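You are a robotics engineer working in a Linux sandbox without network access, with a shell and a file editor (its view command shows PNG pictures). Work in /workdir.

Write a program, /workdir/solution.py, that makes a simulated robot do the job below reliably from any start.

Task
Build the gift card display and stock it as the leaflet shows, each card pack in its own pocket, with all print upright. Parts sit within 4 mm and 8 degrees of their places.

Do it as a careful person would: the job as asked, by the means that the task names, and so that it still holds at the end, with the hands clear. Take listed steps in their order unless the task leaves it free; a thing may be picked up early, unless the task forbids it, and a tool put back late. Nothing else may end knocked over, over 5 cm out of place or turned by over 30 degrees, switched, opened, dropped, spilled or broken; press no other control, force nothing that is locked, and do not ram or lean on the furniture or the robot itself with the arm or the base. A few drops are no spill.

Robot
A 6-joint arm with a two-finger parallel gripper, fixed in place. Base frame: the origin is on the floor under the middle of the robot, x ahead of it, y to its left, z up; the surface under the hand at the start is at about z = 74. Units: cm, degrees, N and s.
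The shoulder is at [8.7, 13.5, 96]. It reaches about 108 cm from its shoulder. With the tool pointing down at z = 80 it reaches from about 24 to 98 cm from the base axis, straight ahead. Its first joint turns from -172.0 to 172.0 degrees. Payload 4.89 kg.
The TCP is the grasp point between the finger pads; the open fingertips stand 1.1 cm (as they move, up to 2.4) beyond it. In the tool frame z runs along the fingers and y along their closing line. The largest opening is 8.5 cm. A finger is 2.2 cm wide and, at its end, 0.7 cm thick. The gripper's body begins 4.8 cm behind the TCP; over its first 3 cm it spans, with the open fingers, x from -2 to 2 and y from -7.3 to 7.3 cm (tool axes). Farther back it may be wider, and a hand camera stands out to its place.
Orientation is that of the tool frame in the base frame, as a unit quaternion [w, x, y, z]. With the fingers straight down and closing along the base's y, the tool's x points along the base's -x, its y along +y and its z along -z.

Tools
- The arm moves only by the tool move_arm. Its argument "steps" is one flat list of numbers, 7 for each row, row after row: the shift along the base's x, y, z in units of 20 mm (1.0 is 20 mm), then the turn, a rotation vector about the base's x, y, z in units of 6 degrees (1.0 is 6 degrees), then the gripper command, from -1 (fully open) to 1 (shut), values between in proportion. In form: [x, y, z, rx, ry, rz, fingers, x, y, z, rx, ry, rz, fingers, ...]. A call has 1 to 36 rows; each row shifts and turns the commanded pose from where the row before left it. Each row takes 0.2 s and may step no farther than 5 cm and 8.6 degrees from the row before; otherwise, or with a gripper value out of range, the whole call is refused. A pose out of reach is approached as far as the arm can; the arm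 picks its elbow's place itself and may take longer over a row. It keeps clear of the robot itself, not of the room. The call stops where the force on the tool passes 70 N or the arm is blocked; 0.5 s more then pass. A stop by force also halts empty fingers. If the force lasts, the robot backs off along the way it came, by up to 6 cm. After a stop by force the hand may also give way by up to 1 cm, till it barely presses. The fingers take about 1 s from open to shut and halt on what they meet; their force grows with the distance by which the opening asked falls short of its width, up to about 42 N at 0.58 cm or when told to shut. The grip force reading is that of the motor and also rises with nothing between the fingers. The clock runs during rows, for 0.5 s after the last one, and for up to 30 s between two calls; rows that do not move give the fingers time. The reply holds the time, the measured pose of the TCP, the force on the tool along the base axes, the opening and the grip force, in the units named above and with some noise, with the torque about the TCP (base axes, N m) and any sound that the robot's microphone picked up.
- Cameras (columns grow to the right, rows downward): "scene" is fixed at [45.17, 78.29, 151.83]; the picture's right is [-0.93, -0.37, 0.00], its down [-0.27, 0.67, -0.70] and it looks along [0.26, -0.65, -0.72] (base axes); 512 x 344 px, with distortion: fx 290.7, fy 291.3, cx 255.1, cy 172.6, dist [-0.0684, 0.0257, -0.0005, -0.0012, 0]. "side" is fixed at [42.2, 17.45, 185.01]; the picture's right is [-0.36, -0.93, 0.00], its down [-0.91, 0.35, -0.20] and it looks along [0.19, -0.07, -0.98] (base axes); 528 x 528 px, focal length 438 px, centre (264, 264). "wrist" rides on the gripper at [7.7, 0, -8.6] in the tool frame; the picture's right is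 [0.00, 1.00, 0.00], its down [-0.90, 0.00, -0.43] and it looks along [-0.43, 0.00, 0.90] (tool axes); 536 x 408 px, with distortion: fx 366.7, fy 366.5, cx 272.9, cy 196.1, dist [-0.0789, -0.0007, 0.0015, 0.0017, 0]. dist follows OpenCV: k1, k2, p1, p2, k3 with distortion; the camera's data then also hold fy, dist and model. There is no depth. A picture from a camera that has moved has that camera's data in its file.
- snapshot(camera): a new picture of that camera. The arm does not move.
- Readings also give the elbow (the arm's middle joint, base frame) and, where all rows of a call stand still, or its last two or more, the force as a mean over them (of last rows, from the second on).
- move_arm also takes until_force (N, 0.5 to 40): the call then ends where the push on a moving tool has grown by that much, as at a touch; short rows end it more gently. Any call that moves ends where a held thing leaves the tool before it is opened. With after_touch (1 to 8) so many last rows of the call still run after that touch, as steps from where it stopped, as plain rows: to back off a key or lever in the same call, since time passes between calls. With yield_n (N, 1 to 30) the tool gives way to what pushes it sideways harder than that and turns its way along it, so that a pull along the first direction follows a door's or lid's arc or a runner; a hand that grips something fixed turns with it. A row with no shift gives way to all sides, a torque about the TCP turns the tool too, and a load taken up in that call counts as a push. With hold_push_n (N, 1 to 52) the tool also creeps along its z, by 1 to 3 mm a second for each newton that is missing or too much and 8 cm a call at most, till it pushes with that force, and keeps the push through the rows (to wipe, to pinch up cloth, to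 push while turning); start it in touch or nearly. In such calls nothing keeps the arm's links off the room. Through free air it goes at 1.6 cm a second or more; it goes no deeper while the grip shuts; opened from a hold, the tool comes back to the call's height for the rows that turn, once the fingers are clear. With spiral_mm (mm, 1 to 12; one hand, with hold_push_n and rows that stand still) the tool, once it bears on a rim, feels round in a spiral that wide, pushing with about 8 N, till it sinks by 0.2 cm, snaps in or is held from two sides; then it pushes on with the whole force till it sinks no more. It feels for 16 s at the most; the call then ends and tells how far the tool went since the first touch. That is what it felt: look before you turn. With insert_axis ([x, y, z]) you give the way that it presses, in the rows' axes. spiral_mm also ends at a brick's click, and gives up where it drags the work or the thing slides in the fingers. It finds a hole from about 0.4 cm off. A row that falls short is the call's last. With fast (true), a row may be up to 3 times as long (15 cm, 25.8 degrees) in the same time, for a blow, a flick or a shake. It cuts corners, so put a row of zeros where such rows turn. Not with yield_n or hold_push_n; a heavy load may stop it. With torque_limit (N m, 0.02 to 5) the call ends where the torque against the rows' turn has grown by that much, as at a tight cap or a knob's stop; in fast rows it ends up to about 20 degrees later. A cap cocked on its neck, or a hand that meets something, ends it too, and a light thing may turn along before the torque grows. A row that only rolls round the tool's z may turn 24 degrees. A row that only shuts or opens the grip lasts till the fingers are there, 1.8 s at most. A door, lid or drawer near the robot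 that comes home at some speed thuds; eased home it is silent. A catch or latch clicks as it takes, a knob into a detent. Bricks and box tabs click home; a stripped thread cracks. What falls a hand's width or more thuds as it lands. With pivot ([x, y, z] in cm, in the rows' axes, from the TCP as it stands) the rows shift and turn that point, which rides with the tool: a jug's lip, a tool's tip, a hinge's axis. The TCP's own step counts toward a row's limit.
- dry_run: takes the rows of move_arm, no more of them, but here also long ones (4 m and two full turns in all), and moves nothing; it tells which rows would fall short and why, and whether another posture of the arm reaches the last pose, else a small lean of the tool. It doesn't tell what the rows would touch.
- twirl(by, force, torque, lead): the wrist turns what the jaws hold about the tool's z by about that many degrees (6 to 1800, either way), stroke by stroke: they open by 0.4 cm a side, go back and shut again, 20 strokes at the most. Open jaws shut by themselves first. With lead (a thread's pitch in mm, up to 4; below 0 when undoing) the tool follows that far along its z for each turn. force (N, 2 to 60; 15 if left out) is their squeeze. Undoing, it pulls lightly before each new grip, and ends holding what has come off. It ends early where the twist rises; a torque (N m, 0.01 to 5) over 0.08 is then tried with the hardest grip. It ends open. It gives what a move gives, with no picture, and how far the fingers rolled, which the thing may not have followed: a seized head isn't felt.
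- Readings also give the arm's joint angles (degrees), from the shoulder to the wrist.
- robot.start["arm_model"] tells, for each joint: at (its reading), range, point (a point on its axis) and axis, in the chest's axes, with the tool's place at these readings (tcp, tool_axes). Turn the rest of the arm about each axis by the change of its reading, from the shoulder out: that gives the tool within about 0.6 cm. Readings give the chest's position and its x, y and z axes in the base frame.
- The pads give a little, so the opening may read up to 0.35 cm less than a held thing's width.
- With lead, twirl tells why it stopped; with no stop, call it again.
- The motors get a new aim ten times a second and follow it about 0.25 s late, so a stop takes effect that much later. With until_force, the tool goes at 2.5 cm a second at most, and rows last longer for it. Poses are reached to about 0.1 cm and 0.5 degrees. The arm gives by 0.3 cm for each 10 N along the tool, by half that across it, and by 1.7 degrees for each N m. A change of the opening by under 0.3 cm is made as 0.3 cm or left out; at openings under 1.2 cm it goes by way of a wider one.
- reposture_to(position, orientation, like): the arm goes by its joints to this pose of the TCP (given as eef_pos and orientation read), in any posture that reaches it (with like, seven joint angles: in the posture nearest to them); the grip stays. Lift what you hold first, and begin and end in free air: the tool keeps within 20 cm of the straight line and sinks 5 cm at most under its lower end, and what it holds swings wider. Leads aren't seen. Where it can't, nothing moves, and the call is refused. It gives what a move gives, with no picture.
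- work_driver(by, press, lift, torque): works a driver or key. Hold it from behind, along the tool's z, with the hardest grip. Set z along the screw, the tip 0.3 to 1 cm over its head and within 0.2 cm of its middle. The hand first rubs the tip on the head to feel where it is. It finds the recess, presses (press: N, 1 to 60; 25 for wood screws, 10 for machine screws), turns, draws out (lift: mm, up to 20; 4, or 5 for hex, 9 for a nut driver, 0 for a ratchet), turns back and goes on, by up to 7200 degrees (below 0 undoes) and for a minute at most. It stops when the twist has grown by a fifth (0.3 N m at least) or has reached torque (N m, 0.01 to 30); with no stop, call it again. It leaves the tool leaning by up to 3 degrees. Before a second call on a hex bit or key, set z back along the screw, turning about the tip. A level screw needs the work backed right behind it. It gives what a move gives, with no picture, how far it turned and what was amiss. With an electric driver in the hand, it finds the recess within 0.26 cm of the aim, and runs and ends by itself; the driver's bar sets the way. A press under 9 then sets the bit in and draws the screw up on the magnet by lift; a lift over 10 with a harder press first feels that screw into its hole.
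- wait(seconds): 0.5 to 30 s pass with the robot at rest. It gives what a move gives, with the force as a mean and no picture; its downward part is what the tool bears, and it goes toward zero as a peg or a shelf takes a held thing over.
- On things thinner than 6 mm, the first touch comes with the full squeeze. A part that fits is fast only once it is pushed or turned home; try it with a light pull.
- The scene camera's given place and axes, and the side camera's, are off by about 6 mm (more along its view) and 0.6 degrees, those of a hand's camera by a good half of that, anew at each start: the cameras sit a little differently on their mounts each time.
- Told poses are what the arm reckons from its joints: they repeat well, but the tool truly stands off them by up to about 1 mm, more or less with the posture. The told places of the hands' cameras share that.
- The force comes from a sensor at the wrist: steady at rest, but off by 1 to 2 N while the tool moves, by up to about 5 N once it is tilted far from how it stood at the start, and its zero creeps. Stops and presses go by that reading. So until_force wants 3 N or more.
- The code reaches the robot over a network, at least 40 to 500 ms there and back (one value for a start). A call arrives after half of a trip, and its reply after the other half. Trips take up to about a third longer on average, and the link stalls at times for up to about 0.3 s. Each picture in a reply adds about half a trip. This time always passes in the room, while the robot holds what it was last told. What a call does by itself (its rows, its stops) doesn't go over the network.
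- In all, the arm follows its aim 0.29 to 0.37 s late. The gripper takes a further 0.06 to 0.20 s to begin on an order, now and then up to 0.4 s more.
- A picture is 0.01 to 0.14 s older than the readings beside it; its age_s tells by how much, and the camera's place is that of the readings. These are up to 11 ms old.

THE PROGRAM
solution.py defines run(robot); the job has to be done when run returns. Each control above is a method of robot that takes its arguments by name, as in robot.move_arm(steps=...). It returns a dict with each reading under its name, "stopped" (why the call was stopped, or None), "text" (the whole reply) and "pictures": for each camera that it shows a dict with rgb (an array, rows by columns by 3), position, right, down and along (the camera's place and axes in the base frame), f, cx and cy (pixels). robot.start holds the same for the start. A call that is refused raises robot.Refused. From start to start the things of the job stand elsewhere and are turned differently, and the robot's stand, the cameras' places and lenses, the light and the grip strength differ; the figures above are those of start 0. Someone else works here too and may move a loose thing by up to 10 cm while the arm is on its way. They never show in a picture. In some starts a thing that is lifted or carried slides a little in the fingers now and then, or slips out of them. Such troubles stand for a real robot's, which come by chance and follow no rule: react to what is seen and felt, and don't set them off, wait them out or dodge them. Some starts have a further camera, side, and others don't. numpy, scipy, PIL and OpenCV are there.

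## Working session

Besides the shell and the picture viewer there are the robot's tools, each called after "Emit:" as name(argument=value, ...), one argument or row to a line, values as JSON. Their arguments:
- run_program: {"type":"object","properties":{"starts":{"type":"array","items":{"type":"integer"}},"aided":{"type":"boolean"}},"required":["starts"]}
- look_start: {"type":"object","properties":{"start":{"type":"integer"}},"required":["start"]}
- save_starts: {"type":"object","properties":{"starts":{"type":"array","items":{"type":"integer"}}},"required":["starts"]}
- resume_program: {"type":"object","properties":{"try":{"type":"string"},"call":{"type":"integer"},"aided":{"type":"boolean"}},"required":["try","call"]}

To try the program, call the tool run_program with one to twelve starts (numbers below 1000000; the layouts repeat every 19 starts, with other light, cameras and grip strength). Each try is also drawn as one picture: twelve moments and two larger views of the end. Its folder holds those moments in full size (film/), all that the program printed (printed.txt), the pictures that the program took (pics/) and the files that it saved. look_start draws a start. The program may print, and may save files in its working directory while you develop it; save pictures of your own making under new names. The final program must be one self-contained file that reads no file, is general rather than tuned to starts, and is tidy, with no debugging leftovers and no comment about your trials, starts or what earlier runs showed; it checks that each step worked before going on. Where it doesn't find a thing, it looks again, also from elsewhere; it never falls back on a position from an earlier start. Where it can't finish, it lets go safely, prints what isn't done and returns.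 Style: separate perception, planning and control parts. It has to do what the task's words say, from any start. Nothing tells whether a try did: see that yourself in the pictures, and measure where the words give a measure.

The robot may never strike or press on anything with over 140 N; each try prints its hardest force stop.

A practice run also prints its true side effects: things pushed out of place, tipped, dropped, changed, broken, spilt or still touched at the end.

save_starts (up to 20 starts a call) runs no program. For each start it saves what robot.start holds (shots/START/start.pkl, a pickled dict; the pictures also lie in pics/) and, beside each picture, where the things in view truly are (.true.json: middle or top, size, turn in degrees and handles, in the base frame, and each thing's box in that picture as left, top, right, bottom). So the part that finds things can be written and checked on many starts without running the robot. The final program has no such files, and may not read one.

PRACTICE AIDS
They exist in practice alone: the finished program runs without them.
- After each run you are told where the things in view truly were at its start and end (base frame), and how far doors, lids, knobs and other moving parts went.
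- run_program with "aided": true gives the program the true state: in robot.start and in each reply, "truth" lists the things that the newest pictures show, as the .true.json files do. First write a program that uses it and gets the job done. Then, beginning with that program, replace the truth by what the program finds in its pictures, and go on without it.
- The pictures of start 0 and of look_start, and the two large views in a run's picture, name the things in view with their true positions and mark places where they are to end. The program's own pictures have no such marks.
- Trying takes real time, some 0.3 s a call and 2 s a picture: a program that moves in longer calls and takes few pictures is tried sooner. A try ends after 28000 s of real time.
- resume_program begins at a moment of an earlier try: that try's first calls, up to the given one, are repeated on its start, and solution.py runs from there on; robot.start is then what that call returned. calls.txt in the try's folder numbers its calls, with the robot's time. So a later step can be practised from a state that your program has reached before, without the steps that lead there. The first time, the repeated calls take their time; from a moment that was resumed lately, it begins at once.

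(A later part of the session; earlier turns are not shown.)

Emit:
run_program(
  starts=[130,131,132,133,134,135,136,137,138,139],
  aided=true,
)

```text
start 130: the program ran to its end; ended at 793 s after 405 calls; force stops 0; side effects: none; picture: runs/026_start130/film.png
truly, at the start (base frame, cm): stepped side middle [80.8, -22.7, 81.9], turned -103.0 degrees; stepped side middle [85.7, -23.8, 81.9], turned -103.0 degrees; card shelf middle [62.4, 48.0, 75.6], turned 111.0 degrees; card shelf middle [58.2, 23.1, 75.6], turned -90.0 degrees; card shelf middle [75.9, 33.2, 75.6], turned 84.0 degrees; green card pack middle [64.3, -25.6, 76.7], turned 78.0 degrees; red card pack middle [55.6, -10.9, 76.7], turned 99.0 degrees; purple card pack middle [47.3, -13.0, 76.7], turned 163.0 degrees; pink card pack middle [72.1, -32.1, 76.7], turned -52.0 degrees; orange card pack middle [86.2, 5.8, 76.7], turned -77.0 degrees; blue card pack middle [72.1, -12.6, 76.7], turned 59.0 degrees; orange strip middle [87.1, 39.0, 76.8], turned -88.0 degrees; header sign middle [91.4, 39.2, 79.8], turned -88.0 degrees; side rack middle [83.3, -23.3, 75.0], turned -103.0 degrees
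truly, at the end (base frame, cm): stepped side middle [73.3, 17.1, 82.1], turned 0.0 degrees; stepped side middle [73.3, -3.1, 82.1], turned 0.0 degrees; card shelf middle [72.6, 7.1, 82.0], turned -90.0 degrees; card shelf middle [67.8, 6.9, 78.8], turned -90.0 degrees; card shelf middle [77.4, 7.1, 85.2], turned 90.0 degrees; green card pack middle [67.8, 11.8, 81.1], turned -90.0 degrees; red card pack middle [67.7, 2.0, 81.1], turned -90.0 degrees; purple card pack middle [72.6, 11.8, 84.3], turned 90.0 degrees; pink card pack middle [72.6, 2.2, 84.3], turned 90.0 degrees; orange card pack middle [77.4, 11.8, 87.5], turned 90.0 degrees; blue card pack middle [77.4, 2.2, 87.5], turned -90.0 degrees; orange strip middle [64.1, 7.0, 77.0], turned -90.0 degrees; header sign middle [80.2, 7.0, 91.5], turned -90.0 degrees; display base middle [72.5, 7.0, 75.3], turned -90.0 degrees
1 troubles; The display is built and stocked.

start 131: the program ran to its end; ended at 714 s after 353 calls; force stops 0; side effects: none; picture: runs/026_start131/film.png
truly, at the start (base frame, cm): stepped side middle [77.0, -41.9, 81.9], turned -108.0 degrees; stepped side middle [81.8, -43.5, 81.9], turned -108.0 degrees; card shelf middle [46.5, 10.4, 75.6], turned 94.0 degrees; card shelf middle [58.0, 16.9, 75.6], turned -95.0 degrees; card shelf middle [66.3, 16.3, 75.6], turned -101.0 degrees; green card pack middle [63.3, -33.4, 76.7], turned 148.0 degrees; red card pack middle [80.5, -3.2, 76.7], turned -89.0 degrees; purple card pack middle [41.9, -36.3, 76.7], turned -90.0 degrees; pink card pack middle [78.4, -26.8, 76.7], turned -171.0 degrees; orange card pack middle [46.0, -24.0, 76.7], turned 126.0 degrees; blue card pack middle [74.2, -56.0, 76.7],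 turned -175.0 degrees; orange strip middle [74.5, 19.9, 76.8], turned -85.0 degrees; header sign middle [78.8, 20.3, 79.8], turned -85.0 degrees; display base middle [62.5, -13.0, 75.3], turned -90.0 degrees
truly, at the end (base frame, cm): stepped side middle [63.3, -2.9, 82.1], turned 0.0 degrees; stepped side middle [63.3, -23.1, 82.1], turned 0.0 degrees; card shelf middle [57.8, -13.1, 78.8], turned 90.0 degrees; card shelf middle [62.6, -13.1, 82.0], turned 90.0 degrees; card shelf middle [67.4, -13.1, 85.2], turned 90.0 degrees; green card pack middle [57.8, -8.2, 81.1], turned 90.0 degrees; red card pack middle [57.7, -17.9, 81.1], turned -90.0 degrees; purple card pack middle [62.5, -8.2, 84.3], turned -90.0 degrees; pink card pack middle [62.6, -17.8, 84.3], turned 90.0 degrees; orange card pack middle [67.3, -8.3, 87.5], turned 90.0 degrees; blue card pack middle [67.3, -17.9, 87.5], turned 90.0 degrees; orange strip middle [54.1, -13.1, 77.0], turned -90.0 degrees; header sign middle [70.1, -13.0, 91.5], turned -90.0 degrees; display base middle [62.5, -13.0, 75.3], turned -90.0 degrees
1 troubles; The display is built and stocked.

start 132: the program ran to its end; ended at 700 s after 353 calls; force stops 0; side effects: none; picture: runs/026_start132/film.png
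truly, at the start (base frame, cm): stepped side middle [79.1, -19.6, 81.9], turned -106.0 degrees; stepped side middle [83.9, -20.9, 81.9], turned -106.0 degrees; card shelf middle [49.4, 6.0, 75.6], turned -70.0 degrees; card shelf middle [55.9, 45.9, 75.6], turned 66.0 degrees; card shelf middle [67.1, 32.7, 75.6], turned -103.0 degrees; green card pack middle [47.0, -8.7, 76.7], turned 13.0 degrees; red card pack middle [65.4, -28.9, 76.7], turned 167.0 degrees; purple card pack middle [82.5, 5.8, 76.7], turned -124.0 degrees; pink card pack middle [69.0, -21.0, 76.7], turned -171.0 degrees; orange card pack middle [58.0, -11.5, 76.7], turned 177.0 degrees; blue card pack middle [45.9, -15.9, 76.7], turned 178.0 degrees; orange strip middle [80.6, 39.2, 76.8], turned -102.0 degrees; header sign middle [84.8, 38.4, 79.8], turned -102.0 degrees; side rack middle [81.5, -20.2, 75.0], turned -106.0 degrees
truly, at the end (base frame, cm): stepped side middle [68.3, 17.1, 82.1], turned 0.0 degrees; stepped side middle [68.3, -3.1, 82.1], turned 0.0 degrees; card shelf middle [62.8, 7.1, 78.8], turned -90.0 degrees; card shelf middle [67.6, 6.9, 82.0], turned -90.0 degrees; card shelf middle [72.4, 6.9, 85.2], turned 90.0 degrees; green card pack middle [62.8, 12.0, 81.1], turned -90.0 degrees; red card pack middle [62.8, 2.3, 81.1], turned 90.0 degrees; purple card pack middle [67.6, 11.8, 84.3], turned 90.0 degrees; pink card pack middle [67.6, 2.1, 84.3], turned 90.0 degrees; orange card pack middle [72.4, 11.7, 87.5], turned -90.0 degrees; blue card pack middle [72.4, 2.1, 87.5], turned 90.0 degrees; orange strip middle [59.1, 7.0, 77.0], turned -90.0 degrees; header sign middle [75.1, 7.0, 91.5], turned -90.0 degrees; display base middle [67.5, 7.0, 75.3], turned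 -90.0 degrees
0 troubles; The display is built and stocked.

start 133: the program ran to its end; ended at 725 s after 395 calls; force stops 0; side effects: none; picture: runs/026_start133/film.png
truly, at the start (base frame, cm): stepped side middle [82.2, -21.1, 81.9], turned -90.0 degrees; stepped side middle [87.2, -21.1, 81.9], turned -90.0 degrees; card shelf middle [49.7, 15.5, 75.6], turned 137.0 degrees; card shelf middle [59.9, 42.6, 75.6], turned -89.0 degrees; card shelf middle [72.6, 38.7, 75.6], turned 127.0 degrees; green card pack middle [90.4, -7.6, 76.7], turned -47.0 degrees; red card pack middle [67.6, -25.5, 76.7], turned -79.0 degrees; purple card pack middle [71.5, -38.3, 76.7], turned 85.0 degrees; pink card pack middle [61.3, -27.4, 76.7], turned 122.0 degrees; orange card pack middle [79.1, -33.1, 76.7], turned -162.0 degrees; blue card pack middle [54.0, -14.4, 76.7], turned -13.0 degrees; orange strip middle [86.0, 38.3, 76.8], turned -90.0 degrees; header sign middle [90.3, 38.3, 79.8], turned -90.0 degrees; display base middle [72.5, 7.0, 75.3], turned -90.0 degrees
truly, at the end (base frame, cm): stepped side middle [73.3, 17.1, 82.1], turned 0.0 degrees; stepped side middle [73.3, -3.1, 82.1], turned 0.0 degrees; card shelf middle [67.8, 7.0, 78.8], turned -90.0 degrees; card shelf middle [72.6, 7.1, 82.0], turned 90.0 degrees; card shelf middle [77.4, 7.0, 85.2], turned 90.0 degrees; green card pack middle [67.9, 11.8, 81.1], turned 90.0 degrees; red card pack middle [67.8, 2.2, 81.1], turned -90.0 degrees; purple card pack middle [72.6, 11.9, 84.3], turned 90.0 degrees; pink card pack middle [72.6, 2.2, 84.3], turned -90.0 degrees; orange card pack middle [77.5, 11.8, 87.5], turned -90.0 degrees; blue card pack middle [77.4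, 2.2, 87.5], turned -90.0 degrees; orange strip middle [64.1, 7.0, 77.0], turned -90.0 degrees; header sign middle [80.1, 7.0, 91.5], turned -90.0 degrees; display base middle [72.5, 7.0, 75.3], turned -90.0 degrees
1 troubles; The display is built and stocked.

start 134: the program ran to its end; ended at 820 s after 372 calls; force stops 0; side effects: none; picture: runs/026_start134/film.png
truly, at the start (base frame, cm): stepped side middle [76.7, -25.8, 81.9], turned -99.0 degrees; stepped side middle [81.6, -26.6, 81.9], turned -99.0 degrees; card shelf middle [56.1, 10.0, 75.6], turned -100.0 degrees; card shelf middle [68.6, 29.0, 75.6], turned -87.0 degrees; card shelf middle [76.6, 24.4, 75.6], turned -100.0 degrees; green card pack middle [68.8, -42.8, 76.7], turned 151.0 degrees; red card pack middle [88.8, -2.4, 76.7], turned 76.0 degrees; purple card pack middle [55.4, -14.4, 76.7], turned -97.0 degrees; pink card pack middle [58.8, -37.0, 76.7], turned -112.0 degrees; orange card pack middle [69.0, -21.6, 76.7], turned -98.0 degrees; blue card pack middle [79.5, -45.9, 76.7], turned -122.0 degrees; orange strip middle [85.0, 23.3, 76.8], turned -98.0 degrees; header sign middle [89.2, 22.8, 79.8], turned -98.0 degrees
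truly, at the end (base frame, cm): stepped side middle [73.3, 7.1, 82.1], turned 0.0 degrees; stepped side middle [73.3, -13.1, 82.1], turned 0.0 degrees; card shelf middle [67.8, -3.1, 78.8], turned 90.0 degrees; card shelf middle [72.6, -3.0, 82.0], turned -90.0 degrees; card shelf middle [77.4, -3.1, 85.2], turned 90.0 degrees; green card pack middle [67.8, 1.9, 81.1], turned 90.0 degrees; red card pack middle [67.8, -7.9, 81.1], turned -90.0 degrees; purple card pack middle [72.6, 1.8, 84.3], turned 90.0 degrees; pink card pack middle [72.7, -7.8, 84.3], turned 90.0 degrees; orange card pack middle [77.5, 1.7, 87.5], turned 90.0 degrees; blue card pack middle [77.5, -7.9, 87.5], turned 90.0 degrees; orange strip middle [64.1, -3.0, 77.0], turned -90.0 degrees; header sign middle [80.1, -3.1, 91.5], turned -90.0 degrees; display base middle [72.5, -3.0, 75.3], turned -90.0 degrees; side rack middle [79.2, -26.2, 75.0], turned -99.0 degrees
1 troubles; The display is built and stocked.

start 135: the program ran to its end; ended at 821 s after 456 calls; force stops 0; side effects: none; picture: runs/026_start135/film.png
truly, at the start (base frame, cm): stepped side middle [91.0, -24.0, 81.9], turned -105.0 degrees; stepped side middle [95.8, -25.3, 81.9], turned -105.0 degrees; card shelf middle [55.1, 30.8, 75.6], turned -150.0 degrees; card shelf middle [60.1, 8.1, 75.6], turned -103.0 degrees; card shelf middle [73.1, 33.5, 75.6], turned -73.0 degrees; green card pack middle [78.0, -11.5, 76.7], turned -151.0 degrees; red card pack middle [93.4, 16.3, 76.7], turned -113.0 degrees; purple card pack middle [59.0, -8.8, 76.7], turned 122.0 degrees; pink card pack middle [77.3, -20.3, 76.7], turned 105.0 degrees; orange card pack middle [90.2, -9.3, 76.7], turned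 -98.0 degrees; blue card pack middle [49.2, -27.4, 76.7], turned 98.0 degrees; orange strip middle [90.4, 39.7, 76.8], turned -86.0 degrees; header sign middle [94.7, 40.0, 79.8], turned -86.0 degrees; display base middle [77.5, 7.0, 75.3], turned -90.0 degrees
truly, at the end (base frame, cm): stepped side middle [78.3, 17.1, 82.1], turned 0.0 degrees; stepped side middle [78.3, -3.1, 82.1], turned 0.0 degrees; card shelf middle [77.6, 6.9, 82.0], turned 90.0 degrees; card shelf middle [72.8, 6.9, 78.8], turned 90.0 degrees; card shelf middle [82.4, 7.1, 85.2], turned 90.0 degrees; green card pack middle [72.8, 11.6, 81.1], turned -90.0 degrees; red card pack middle [72.8, 2.0, 81.1], turned -90.0 degrees; purple card pack middle [77.6, 11.7, 84.3], turned 90.0 degrees; pink card pack middle [77.6, 2.0, 84.3], turned -90.0 degrees; orange card pack middle [82.4, 12.0, 87.5], turned 90.0 degrees; blue card pack middle [82.4, 2.3, 87.5], turned 90.0 degrees; orange strip middle [69.1, 7.0, 77.0], turned -90.0 degrees; header sign middle [85.0, 6.9, 91.5], turned -90.0 degrees; display base middle [77.5, 7.0, 75.3], turned -90.0 degrees
2 troubles; The display is built and stocked.

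start 136: the program ran to its end; ended at 676 s after 349 calls; force stops 0; side effects: none; picture: runs/026_start136/film.png
truly, at the start (base frame, cm): stepped side middle [70.6, -42.3, 81.9], turned -73.0 degrees; stepped side middle [75.4, -40.8, 81.9], turned -73.0 degrees; card shelf middle [40.2, 16.3, 75.6], turned -98.0 degrees; card shelf middle [55.0, 16.0, 75.6], turned -125.0 degrees; card shelf middle [66.0, 20.5, 75.6], turned -88.0 degrees; green card pack middle [62.3, -30.9, 76.7], turned 123.0 degrees; red card pack middle [91.2, -35.7, 76.7], turned 79.0 degrees; purple card pack middle [76.6, -21.3, 76.7], turned 78.0 degrees; pink card pack middle [33.0, -36.6, 76.7], turned 136.0 degrees; orange card pack middle [53.1, -34.6, 76.7], turned 3.0 degrees; blue card pack middle [60.9, -53.2, 76.7], turned -28.0 degrees; orange strip middle [73.2, 18.6, 76.8], turned -73.0 degrees; header sign middle [77.3, 19.9, 79.8], turned -73.0 degrees; side rack middle [73.0, -41.6, 75.0], turned -73.0 degrees; display base middle [62.5, -8.0, 75.3], turned -90.0 degrees
truly, at the end (base frame, cm): stepped side middle [63.3, 2.1, 82.1], turned 0.0 degrees; stepped side middle [63.3, -18.1, 82.1], turned 0.0 degrees; card shelf middle [57.8, -7.9, 78.8], turned -90.0 degrees; card shelf middle [62.6, -8.0, 82.0], turned -90.0 degrees; card shelf middle [67.4, -8.0, 85.2], turned 90.0 degrees; green card pack middle [57.9, -3.1, 81.1], turned -90.0 degrees; red card pack middle [57.8, -12.8, 81.1], turned 90.0 degrees; purple card pack middle [62.6, -3.2, 84.3], turned 90.0 degrees; pink card pack middle [62.7, -12.9, 84.3], turned -90.0 degrees; orange card pack middle [67.5, -3.2, 87.5], turned 90.0 degrees; blue card pack middle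 [67.4, -12.9, 87.5], turned 90.0 degrees; orange strip middle [54.1, -8.0, 77.0], turned -90.0 degrees; header sign middle [69.9, -8.0, 91.5], turned -90.0 degrees; display base middle [62.5, -8.0, 75.3], turned -90.0 degrees
0 troubles; The display is built and stocked.

start 137: the program ran to its end; ended at 666 s after 346 calls; force stops 0; side effects: none; picture: runs/026_start137/film.png
truly, at the start (base frame, cm): stepped side middle [90.9, -39.3, 81.9], turned -84.0 degrees; stepped side middle [95.9, -38.7, 81.9], turned -84.0 degrees; card shelf middle [56.9, 24.2, 75.6], turned 67.0 degrees; card shelf middle [73.0, 25.3, 75.6], turned 92.0 degrees; card shelf middle [82.8, 17.5, 75.6], turned -93.0 degrees; green card pack middle [56.0, -29.0, 76.7], turned 98.0 degrees; red card pack middle [73.9, -37.5, 76.7], turned 4.0 degrees; purple card pack middle [94.1, -10.6, 76.7], turned -16.0 degrees; pink card pack middle [76.6, -51.8, 76.7], turned -107.0 degrees; orange card pack middle [71.6, -27.9, 76.7], turned -128.0 degrees; blue card pack middle [61.0, -42.1, 76.7], turned -4.0 degrees; orange strip middle [90.2, 19.9, 76.8], turned -96.0 degrees; header sign middle [94.5, 19.4, 79.8], turned -96.0 degrees
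truly, at the end (base frame, cm): stepped side middle [78.3, 2.1, 82.1], turned 0.0 degrees; stepped side middle [78.3, -18.1, 82.1], turned 0.0 degrees; card shelf middle [72.8, -8.1, 78.8], turned -90.0 degrees; card shelf middle [77.6, -8.0, 82.0], turned -90.0 degrees; card shelf middle [82.4, -8.0, 85.2], turned -90.0 degrees; green card pack middle [72.8, -3.4, 81.1], turned -91.0 degrees; red card pack middle [72.9, -13.0, 81.1], turned 90.0 degrees; purple card pack middle [77.6, -3.3, 84.3], turned 90.0 degrees; pink card pack middle [77.6, -12.9, 84.3], turned -90.0 degrees; orange card pack middle [82.4, -3.2, 87.5], turned -90.0 degrees; blue card pack middle [82.4, -12.8, 87.5], turned 90.0 degrees; orange strip middle [69.1, -8.1, 77.0], turned -90.0 degrees; header sign middle [85.0, -8.1, 91.5], turned -90.0 degrees; display base middle [77.5, -8.0, 75.3], turned -90.0 degrees
0 troubles; The display is built and stocked.

start 138: the program ran to its end; ended at 948 s after 457 calls; force stops 0; side effects: none; picture: runs/026_start138/film.png
truly, at the start (base frame, cm): stepped side middle [62.7, -21.9, 81.9], turned -104.0 degrees; stepped side middle [67.6, -23.1, 81.9], turned -104.0 degrees; card shelf middle [48.9, 38.4, 75.6], turned -113.0 degrees; card shelf middle [59.0, 32.9, 75.6], turned -92.0 degrees; card shelf middle [65.6, 35.3, 75.6], turned -97.0 degrees; green card pack middle [48.1, -32.6, 76.7], turned 155.0 degrees; red card pack middle [48.0, 10.6, 76.7], turned -50.0 degrees; purple card pack middle [58.8, -42.2, 76.7], turned 61.0 degrees; pink card pack middle [75.7, -35.9, 76.7], turned -61.0 degrees; orange card pack middle [67.6, -43.2, 76.7], turned -136.0 degrees; blue card pack middle [45.0,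 -6.9, 76.7], turned 107.0 degrees; orange strip middle [72.1, 33.7, 76.8], turned -92.0 degrees; header sign middle [76.4, 33.6, 79.8], turned -92.0 degrees; sign rack middle [74.3, 33.7, 75.0], turned -92.0 degrees; display base middle [62.5, 2.0, 75.3], turned -90.0 degrees
truly, at the end (base frame, cm): stepped side middle [63.3, 12.1, 82.1], turned 0.0 degrees; stepped side middle [63.3, -8.1, 82.1], turned 0.0 degrees; card shelf middle [57.8, 1.9, 78.8], turned 90.0 degrees; card shelf middle [62.6, 2.1, 82.0], turned -90.0 degrees; card shelf middle [67.3, 1.9, 85.2], turned 90.0 degrees; green card pack middle [57.7, 6.8, 81.1], turned 90.0 degrees; red card pack middle [57.8, -2.9, 81.1], turned -90.0 degrees; purple card pack middle [62.6, 7.0, 84.3], turned -90.0 degrees; pink card pack middle [62.5, -2.8, 84.3], turned -90.0 degrees; orange card pack middle [67.4, 6.7, 87.5], turned -90.0 degrees; blue card pack middle [67.4, -3.0, 87.5], turned 90.0 degrees; orange strip middle [54.1, 2.0, 77.0], turned -90.0 degrees; header sign middle [69.9, 1.9, 91.5], turned -90.0 degrees; display base middle [62.5, 2.0, 75.3], turned -90.0 degrees; side rack middle [65.1, -22.5, 75.0], turned -104.0 degrees; leaflet middle [84.2, -7.0, 87.3], turned -92.0 degrees
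2 troubles; The display is built and stocked.

start 139: the program ran to its end; ended at 652 s after 357 calls; force stops 0; side effects: none; picture: runs/026_start139/film.png
truly, at the start (base frame, cm): stepped side middle [75.0, -34.3, 81.9], turned -98.0 degrees; stepped side middle [79.9, -35.0, 81.9], turned -98.0 degrees; card shelf middle [57.7, 26.0, 75.6], turned 93.0 degrees; card shelf middle [66.1, 17.7, 75.6], turned -89.0 degrees; card shelf middle [71.7, 20.6, 75.6], turned -90.0 degrees; green card pack middle [89.7, -48.3, 76.7], turned -141.0 degrees; red card pack middle [72.3, -53.9, 76.7], turned -169.0 degrees; purple card pack middle [46.9, -0.7, 76.7], turned -137.0 degrees; pink card pack middle [38.8, -18.6, 76.7], turned 17.0 degrees; orange card pack middle [63.1, -37.7, 76.7], turned -15.0 degrees; blue card pack middle [52.5, -38.1, 76.7], turned -166.0 degrees; orange strip middle [79.1, 19.3, 76.8], turned -78.0 degrees; header sign middle [83.3, 20.2, 79.8], turned -78.0 degrees; display base middle [67.5, -8.0, 75.3], turned -90.0 degrees
truly, at the end (base frame, cm): stepped side middle [68.3, 2.1, 82.1], turned 0.0 degrees; stepped side middle [68.3, -18.1, 82.1], turned 0.0 degrees; card shelf middle [62.8, -8.0, 78.8], turned 90.0 degrees; card shelf middle [67.6, -8.1, 82.0], turned -90.0 degrees; card shelf middle [72.4, -8.1, 85.2], turned -90.0 degrees; green card pack middle [62.8, -3.1, 81.1], turned 90.0 degrees; red card pack middle [62.8, -12.9, 81.1], turned 90.0 degrees; purple card pack middle [67.6, -3.2, 84.3], turned 90.0 degrees; pink card pack middle [67.6, -12.9, 84.3], turned -90.0 degrees; orange card pack middle [72.4, -3.3, 87.5], turned -90.0 degrees; blue card pack middle [72.4, -12.9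, 87.5], turned 90.0 degrees; orange strip middle [59.1, -8.0, 77.0], turned -90.0 degrees; header sign middle [75.0, -8.1, 91.5], turned -90.0 degrees; display base middle [67.5, -8.0, 75.3], turned -90.0 degrees; side rack middle [77.4, -34.6, 75.0], turned -98.0 degrees; leaflet middle [93.9, -15.0, 87.3], turned -90.0 degrees
0 troubles; The display is built and stocked.
```

```bash
cd /workdir/dev && wc -l src/*.py && diff -r src src_v8 && echo same; cat build.py; ls /workdir/runs | tail -15
```

```text
    86 src/10_geometry.py
   164 src/20_shapes.py
    39 src/30_hand.py
   324 src/40_edges.py
   147 src/50_finder.py
   256 src/55_scene.py
   173 src/60_kinematics.py
   380 src/70_planner.py
   116 src/80_control.py
   411 src/90_job.py
  2096 total
same
import glob,sys
src=''.join(open(f).read() for f in sorted(glob.glob('/workdir/dev/src/*.py')))
src=src.rstrip('\n')+'\n'
for f in sys.argv[1:]: src+='\n\n'+open(f'/workdir/dev/{f}').read()
open('/workdir/solution.py','w').write(src)
print(len(src.splitlines()),'lines')
025_start25
025_start26
025_start27
025_start28
025_start29
026_start130
026_start131
026_start132
026_start133
026_start134
026_start135
026_start136
026_start137
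026_start138
026_start139
```

```bash
cd /workdir/dev && cat src/10_geometry.py src/20_shapes.py src/30_hand.py
```

```text
"""Builds the gift card display and stocks it as its leaflet shows.

Lengths are in cm and angles in degrees. A pose is a 4 x 4 matrix; a part's own frame has its
origin in the middle of its foot, x along its length, y through its thickness and z up.
"""
import itertools
from collections import Counter
from contextlib import suppress
from copy import copy
from dataclasses import dataclass, field, replace
from functools import lru_cache

import cv2
import numpy as np
from scipy.optimize import linear_sum_assignment
from scipy.spatial.transform import Rotation

# ======================================================================================
# Geometry
# ======================================================================================

UP = np.array([0.0, 0.0, 1.0])


def frame(at=(0, 0, 0), turn=(0, 0, 0)):
    """The pose with this origin and this rotation vector."""
    pose = np.eye(4)
    pose[:3, :3] = cv2.Rodrigues(np.radians(np.asarray(turn, float)))[0]
    pose[:3, 3] = at
    return pose


HALF_TURN = frame(turn=180 * UP)


def inverse(pose):
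    out = np.eye(4)
    out[:3, :3] = pose[:3, :3].T
    out[:3, 3] = -pose[:3, :3].T @ pose[:3, 3]
    return out


def carried(pose, points):
    return np.asarray(points, float) @ pose[:3, :3].T + pose[:3, 3]


def shifted(pose, shift):
    out = pose.copy()
    out[:3, 3] += shift
    return out


def turn_of(pose):
    return Rotation.from_matrix(pose[:3, :3]).as_rotvec(degrees=True)


def offset(start, end):
    """Shift and turn from one pose to another, as six numbers in the axes of the first."""
    step = inverse(start) @ end
    return np.concatenate([step[:3, 3], turn_of(step)])


def nudged(pose, step):
    return pose @ frame(step[:3], step[3:])


def unit(vector):
    return vector / (np.linalg.norm(vector, axis=-1, keepdims=True) + 1e-12)


def angle_between(first, second):
    return float(np.degrees(np.arccos(np.clip(unit(first) @ unit(second), -1, 1))))


def wrapped(angle):
    return (angle + 180) % 360 - 180


def heading_of(direction):
    return float(np.degrees(np.arctan2(direction[1], direction[0])))


def grid(*axes):
    return np.array(list(itertools.product(*axes)), float)


# ======================================================================================
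# The kit: shapes of the parts and their seats in the display
# ======================================================================================

def box(x, y, z):
    return [(x[0], y[0], z[0]), (x[1], y[1], z[1])]


def loop(corners):
    return list(zip(corners, corners[1:] + corners[:1]))


def level_rim(x, y, z):
    return loop([(x[0], y[0], z), (x[1], y[0], z), (x[1], y[1], z), (x[0], y[1], z)])


def slab_edges(outline, thickness):
    """The edges of an outline in x and z that is drawn out along y."""
    front, back = ([(x, side * thickness / 2, z) for x, z in outline] for side in (-1, 1))
    return loop(front) + loop(back) + list(zip(front, back))


def oblong(length, height):
    return [(-length / 2, 0), (length / 2, 0), (length / 2, height), (-length / 2, height)]


def mirrored(half):
    return half + [(-x, z) for x, z in reversed(half)]


class Shape:
    """A rigid part: boxes that fill it, and points along the edges that a camera can see."""

    def __init__(self, boxes, edges, spacing=0.45):
        self.boxes = np.array(boxes, float)
        self.low, self.high = self.boxes[:, 0].min(0), self.boxes[:, 1].max(0)
        self.middle = (self.low + self.high) / 2
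        self.size = self.high - self.low
        self.balance = np.average(self.boxes.mean(1), axis=0, weights=np.ptp(self.boxes, axis=1).prod(1))
        points, directions, numbers = [], [], []
        for number, (start, end) in enumerate(np.array(edges, float)):
            length = np.linalg.norm(end - start)
            if length > 0.35:
                count = max(3, round(length / spacing))
                points += [start + (end - start) * (i + 1) / (count + 1) for i in range(count)]
                directions += [(end - start) / length] * count
                numbers += [number] * count
        self.points, self.directions = np.array(points), np.array(directions)
        self.edge_numbers = np.array(numbers)
        self.skin = np.vstack([self.points[::2], np.array(edges, float)[:, 0]])
        self.core = self.middle + grid(np.linspace(-0.4, 0.4, 9), [0], (-0.35, -0.1, 0.15, 0.35)) * self.size

    def gaps(self, points):
        """The distance of each point from the part, below zero inside it."""
        beyond = np.maximum(self.boxes[:, 0] - points[:, None], points[:, None] - self.boxes[:, 1])
        return (np.linalg.norm(np.maximum(beyond, 0), axis=2) + np.minimum(beyond.max(2), 0)).min(1)

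    def spans(self, points):
        """Which points lie in the box round the part."""
        return (np.abs(points - self.middle) < self.size / 2).all(1)

    def rest(self, tilt):
        """The pose with this tilt that stands centred on the origin."""
        pose = frame(turn=tilt)
        return shifted(pose, np.abs(pose[2, :3]) @ self.size / 2 * UP - carried(pose, self.middle))


TABLE_HEIGHT = 74.0
BASE_TOP = 2.6
SLOT_FLOOR = 0.7
SIDE_X, SIDE_Y, STRIP_Y = 10.1, 0.8, -8.4
NOTCHES = [(-5.55, 3.3), (-0.75, 6.5), (4.05, 9.7)]
FORK_X, FORK_FLOOR = 6.75, 12.7
SHELF_LIP, POCKET_X, POCKET_FLOOR = 0.8, 4.82, 1.2
HEADER_TAB = 1.2
RACK_FLOOR = 0.5
LEAFLET_REST = frame((0, 0, 0.45), (-30, 0, 0))
PLAN_MIDDLE, PLAN_SCALE = (10.08, 4.43), 0.354


def base_shape():
    slots = [((x - 0.42, x + 0.42), (SIDE_Y - 7.79, SIDE_Y + 7.79)) for x in (-SIDE_X, SIDE_X)]
    slots.append(((-8.55, 8.55), (STRIP_Y - 0.22, STRIP_Y + 0.22)))
    edges = slab_edges(oblong(25.0, BASE_TOP), 19.4)
    for x, y in slots:
        edges += level_rim(x, y, BASE_TOP - 0.15)
    low, top = (0, BASE_TOP), BASE_TOP - 0.15
    boxes = [box((-12.5, 12.5), (-9.7, 9.7), (0, top)),
             box((-12.5, -10.67), (-9.7, 9.7), low), box((10.67, 12.5), (-9.7, 9.7), low),
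             box((-9.53, 9.53), (-8.03, 9.7), low), box((-12.5, 12.5), (8.7, 9.7), low),
             box((-12.5, 12.5), (-9.7, -8.77), low)]
    return Shape(boxes, edges, spacing=0.8)


def side_shape():
    columns = [(-7.75, NOTCHES[0][1] + 1.4)]
    for (x, floor), riser in zip(NOTCHES, (NOTCHES[1][1] + 1.4, NOTCHES[2][1] + 1.4, 14.9)):
        columns += [(x - 1.37, floor), (x + 1.37, riser)]
    columns += [(FORK_X - 0.26, FORK_FLOOR), (FORK_X + 0.26, 14.9), (7.75, 0)]
    outline, boxes = [(-7.75, 0)], []
    for number, ((left, top), (right, _)) in enumerate(zip(columns, columns[1:])):
        boxes.append(box((left, right), (-0.4, 0.4), (0, top)))
        if number % 2:
            outline += [(left, top), (right, top)]
        else:
            outline += [(left, top - 0.2), (left + 0.2, top), (right - 0.2, top), (right, top - 0.2)]
    return Shape(boxes, slab_edges(outline + [(7.75, 0)], 0.8))


def shelf_shape():
    edges = slab_edges(mirrored([(10.6, SHELF_LIP), (10.6, 0.3), (10.9, 0), (11.2, 0), (11.2, 3.2)]), 2.6)
    length, width = (-11.2, 11.2), (-1.3, 1.3)
    boxes = [box(length, width, (SHELF_LIP, POCKET_FLOOR))]
    for flare, top in ((0.0, 3.05), (0.15, 3.2)):
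        half_length, half_width, walls = 4.38 + flare, 0.88 + flare, (SHELF_LIP, top)
        boxes.append(box((half_length - POCKET_X, POCKET_X - half_length), width, walls))
        for side in (-1, 1):
            pocket = (side * POCKET_X - half_length, side * POCKET_X + half_length), (-half_width, half_width)
            edges += level_rim(*pocket, top if flare else POCKET_FLOOR)
            edges += [] if flare else level_rim(*pocket, top)[1::2]
            boxes += [box(sorted((side * (POCKET_X + half_length), side * 11.2)), width, walls),
                      box(length, sorted((side * half_width, side * 1.3)), walls)]
    boxes += [box(sorted((side * 10.6, side * 11.2)), width, (0, SHELF_LIP)) for side in (-1, 1)]
    return Shape(boxes, edges)


def plain_shape(length, thickness, height, spacing=0.45):
    boxes = [box((-length / 2, length / 2), (-thickness / 2, thickness / 2), (0, height))]
    return Shape(boxes, slab_edges(oblong(length, height), thickness), spacing)


def pack_shape():
    """Its edges are rounded, so they show a little inside its box."""
    outline = [(x, z + 0.02) for x, z in oblong(8.55, 5.36)]
    return Shape([box((-4.3, 4.3), (-0.8, 0.8), (0, 5.4))], slab_edges(outline, 1.57))


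def header_shape():
    outline = mirrored([(9.4, 0), (9.6, 0.2), (9.6, HEADER_TAB), (11.7, HEADER_TAB), (11.7, 10.6)])
    boxes = [box((-11.7, 11.7), (-0.2, 0.2), (HEADER_TAB, 10.6)), box((-9.6, 9.6), (-0.2, 0.2), (0, 10.6))]
    return Shape(boxes, slab_edges(outline, 0.4), spacing=0.6)


def leaflet_shape():
    plan = [(PLAN_MIDDLE[0] + x * PLAN_SCALE, -0.15, PLAN_MIDDLE[1] + y * PLAN_SCALE)
            for x, y in ((-12.5, -9.7), (12.5, -9.7), (12.5, 9.7), (-12.5, 9.7))]
    sheet = [(x, -0.15, z) for x, z in oblong(42.0, 29.7)]
    return Shape([box((-21, 21), (-0.15, 0.15), (0, 29.7))], loop(sheet) + loop(plan), spacing=1.0)


BASE, SIDE, SHELF, HEADER = base_shape(), side_shape(), shelf_shape(), header_shape()
PACK, STRIP = pack_shape(), plain_shape(17.0, 0.4, 4.6)
SIDE_RACK, SIGN_RACK = plain_shape(12.0, 9.0, 2.0), plain_shape(14.0, 8.5, 2.0)
LEAFLET = leaflet_shape()
PRINTED = PACK, STRIP, HEADER
RACKS = {SIDE: (SIDE_RACK, 2.5), HEADER: (SIGN_RACK, 2.1), STRIP: (SIGN_RACK, 2.1)}


def flips(shape):
    """The half turns that lay a shape's box onto itself, beginning with none."""
    turns = [(0, 0, 0), (0, 0, 180), (0, 180, 0), (180, 0, 0)]
    return [frame(shape.middle, turn) @ frame(-shape.middle) for turn in turns]


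# ======================================================================================
# The hand's shape
# ======================================================================================

FULL_OPENING = 8.5
CAMERA_MOUNT = frame((7.7, 0, -8.67)) @ frame(turn=(0, -25.5, 0)) @ frame(turn=(0, 0, 90))
POINTING_DOWN = frame(turn=(0, 180, 0))


def link_angle(opening):
    return np.arcsin((opening / 2 - 0.49) / 5.715)


def fingertip(opening):
    """How far the fingertips stand beyond the TCP."""
    return 1.1 + 5.5 * (np.cos(link_angle(opening)) - np.cos(link_angle(FULL_OPENING)))


@lru_cache(maxsize=None)
def hand_spheres(opening):
    """Spheres (x, y, z, radius) in the tool frame that fill the gripper and its camera."""
    face, tip = opening / 2, fingertip(opening)
    swing = link_angle(FULL_OPENING) - link_angle(opening) - 0.13
    heel, knuckle = (face + 0.8, tip - 4.45), (face + 2.55, tip - 4.95)
    crank = (3.06 + 3.18 * np.cos(swing), -8.35 + 3.18 * np.sin(swing))
    bars = [((face + 0.35, tip - 0.35), (face + 0.35, tip - 3.5), 6, (-0.75, 0, 0.75), 0.35),
            ((face + 0.9, tip - 1.25), (face + 0.9, tip - 4.4), 7, (-0.4, 0.4), 0.47),
            (heel, knuckle, 4, (-1.2, -0.4, 0.4, 1.2), 0.62),
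            (knuckle, crank, 6, (-0.8, 0, 0.8), 0.65),
            (heel, (1.27, -7.7), 6, (-1.3, 0, 1.3), 0.65),
            ((3.06, -8.35), crank, 3, (-0.6, 0.6), 0.8)]
    spheres = [(x, side * y, z, radius) for start, end, count, columns, radius in bars
               for y, z in np.linspace(start, end, count) for x in columns for side in (-1, 1)]
    spheres += [(0, y, -9.3, 3.1) for y in (-1.2, 1.2)] + [(0, 0, z, 4.3) for z in (-12, -15, -18, -21)]
    spheres += [(8.2, y, -10.0, 2.3) for y in (-0.5, 0.5)] + [(5.0, 0, -11.8, 1.6)]
    spheres += [(-4.5, y, z, 1.75) for y in (-0.6, 0.6) for z in (-9.5, -11.3)]
    return np.array(spheres)
```

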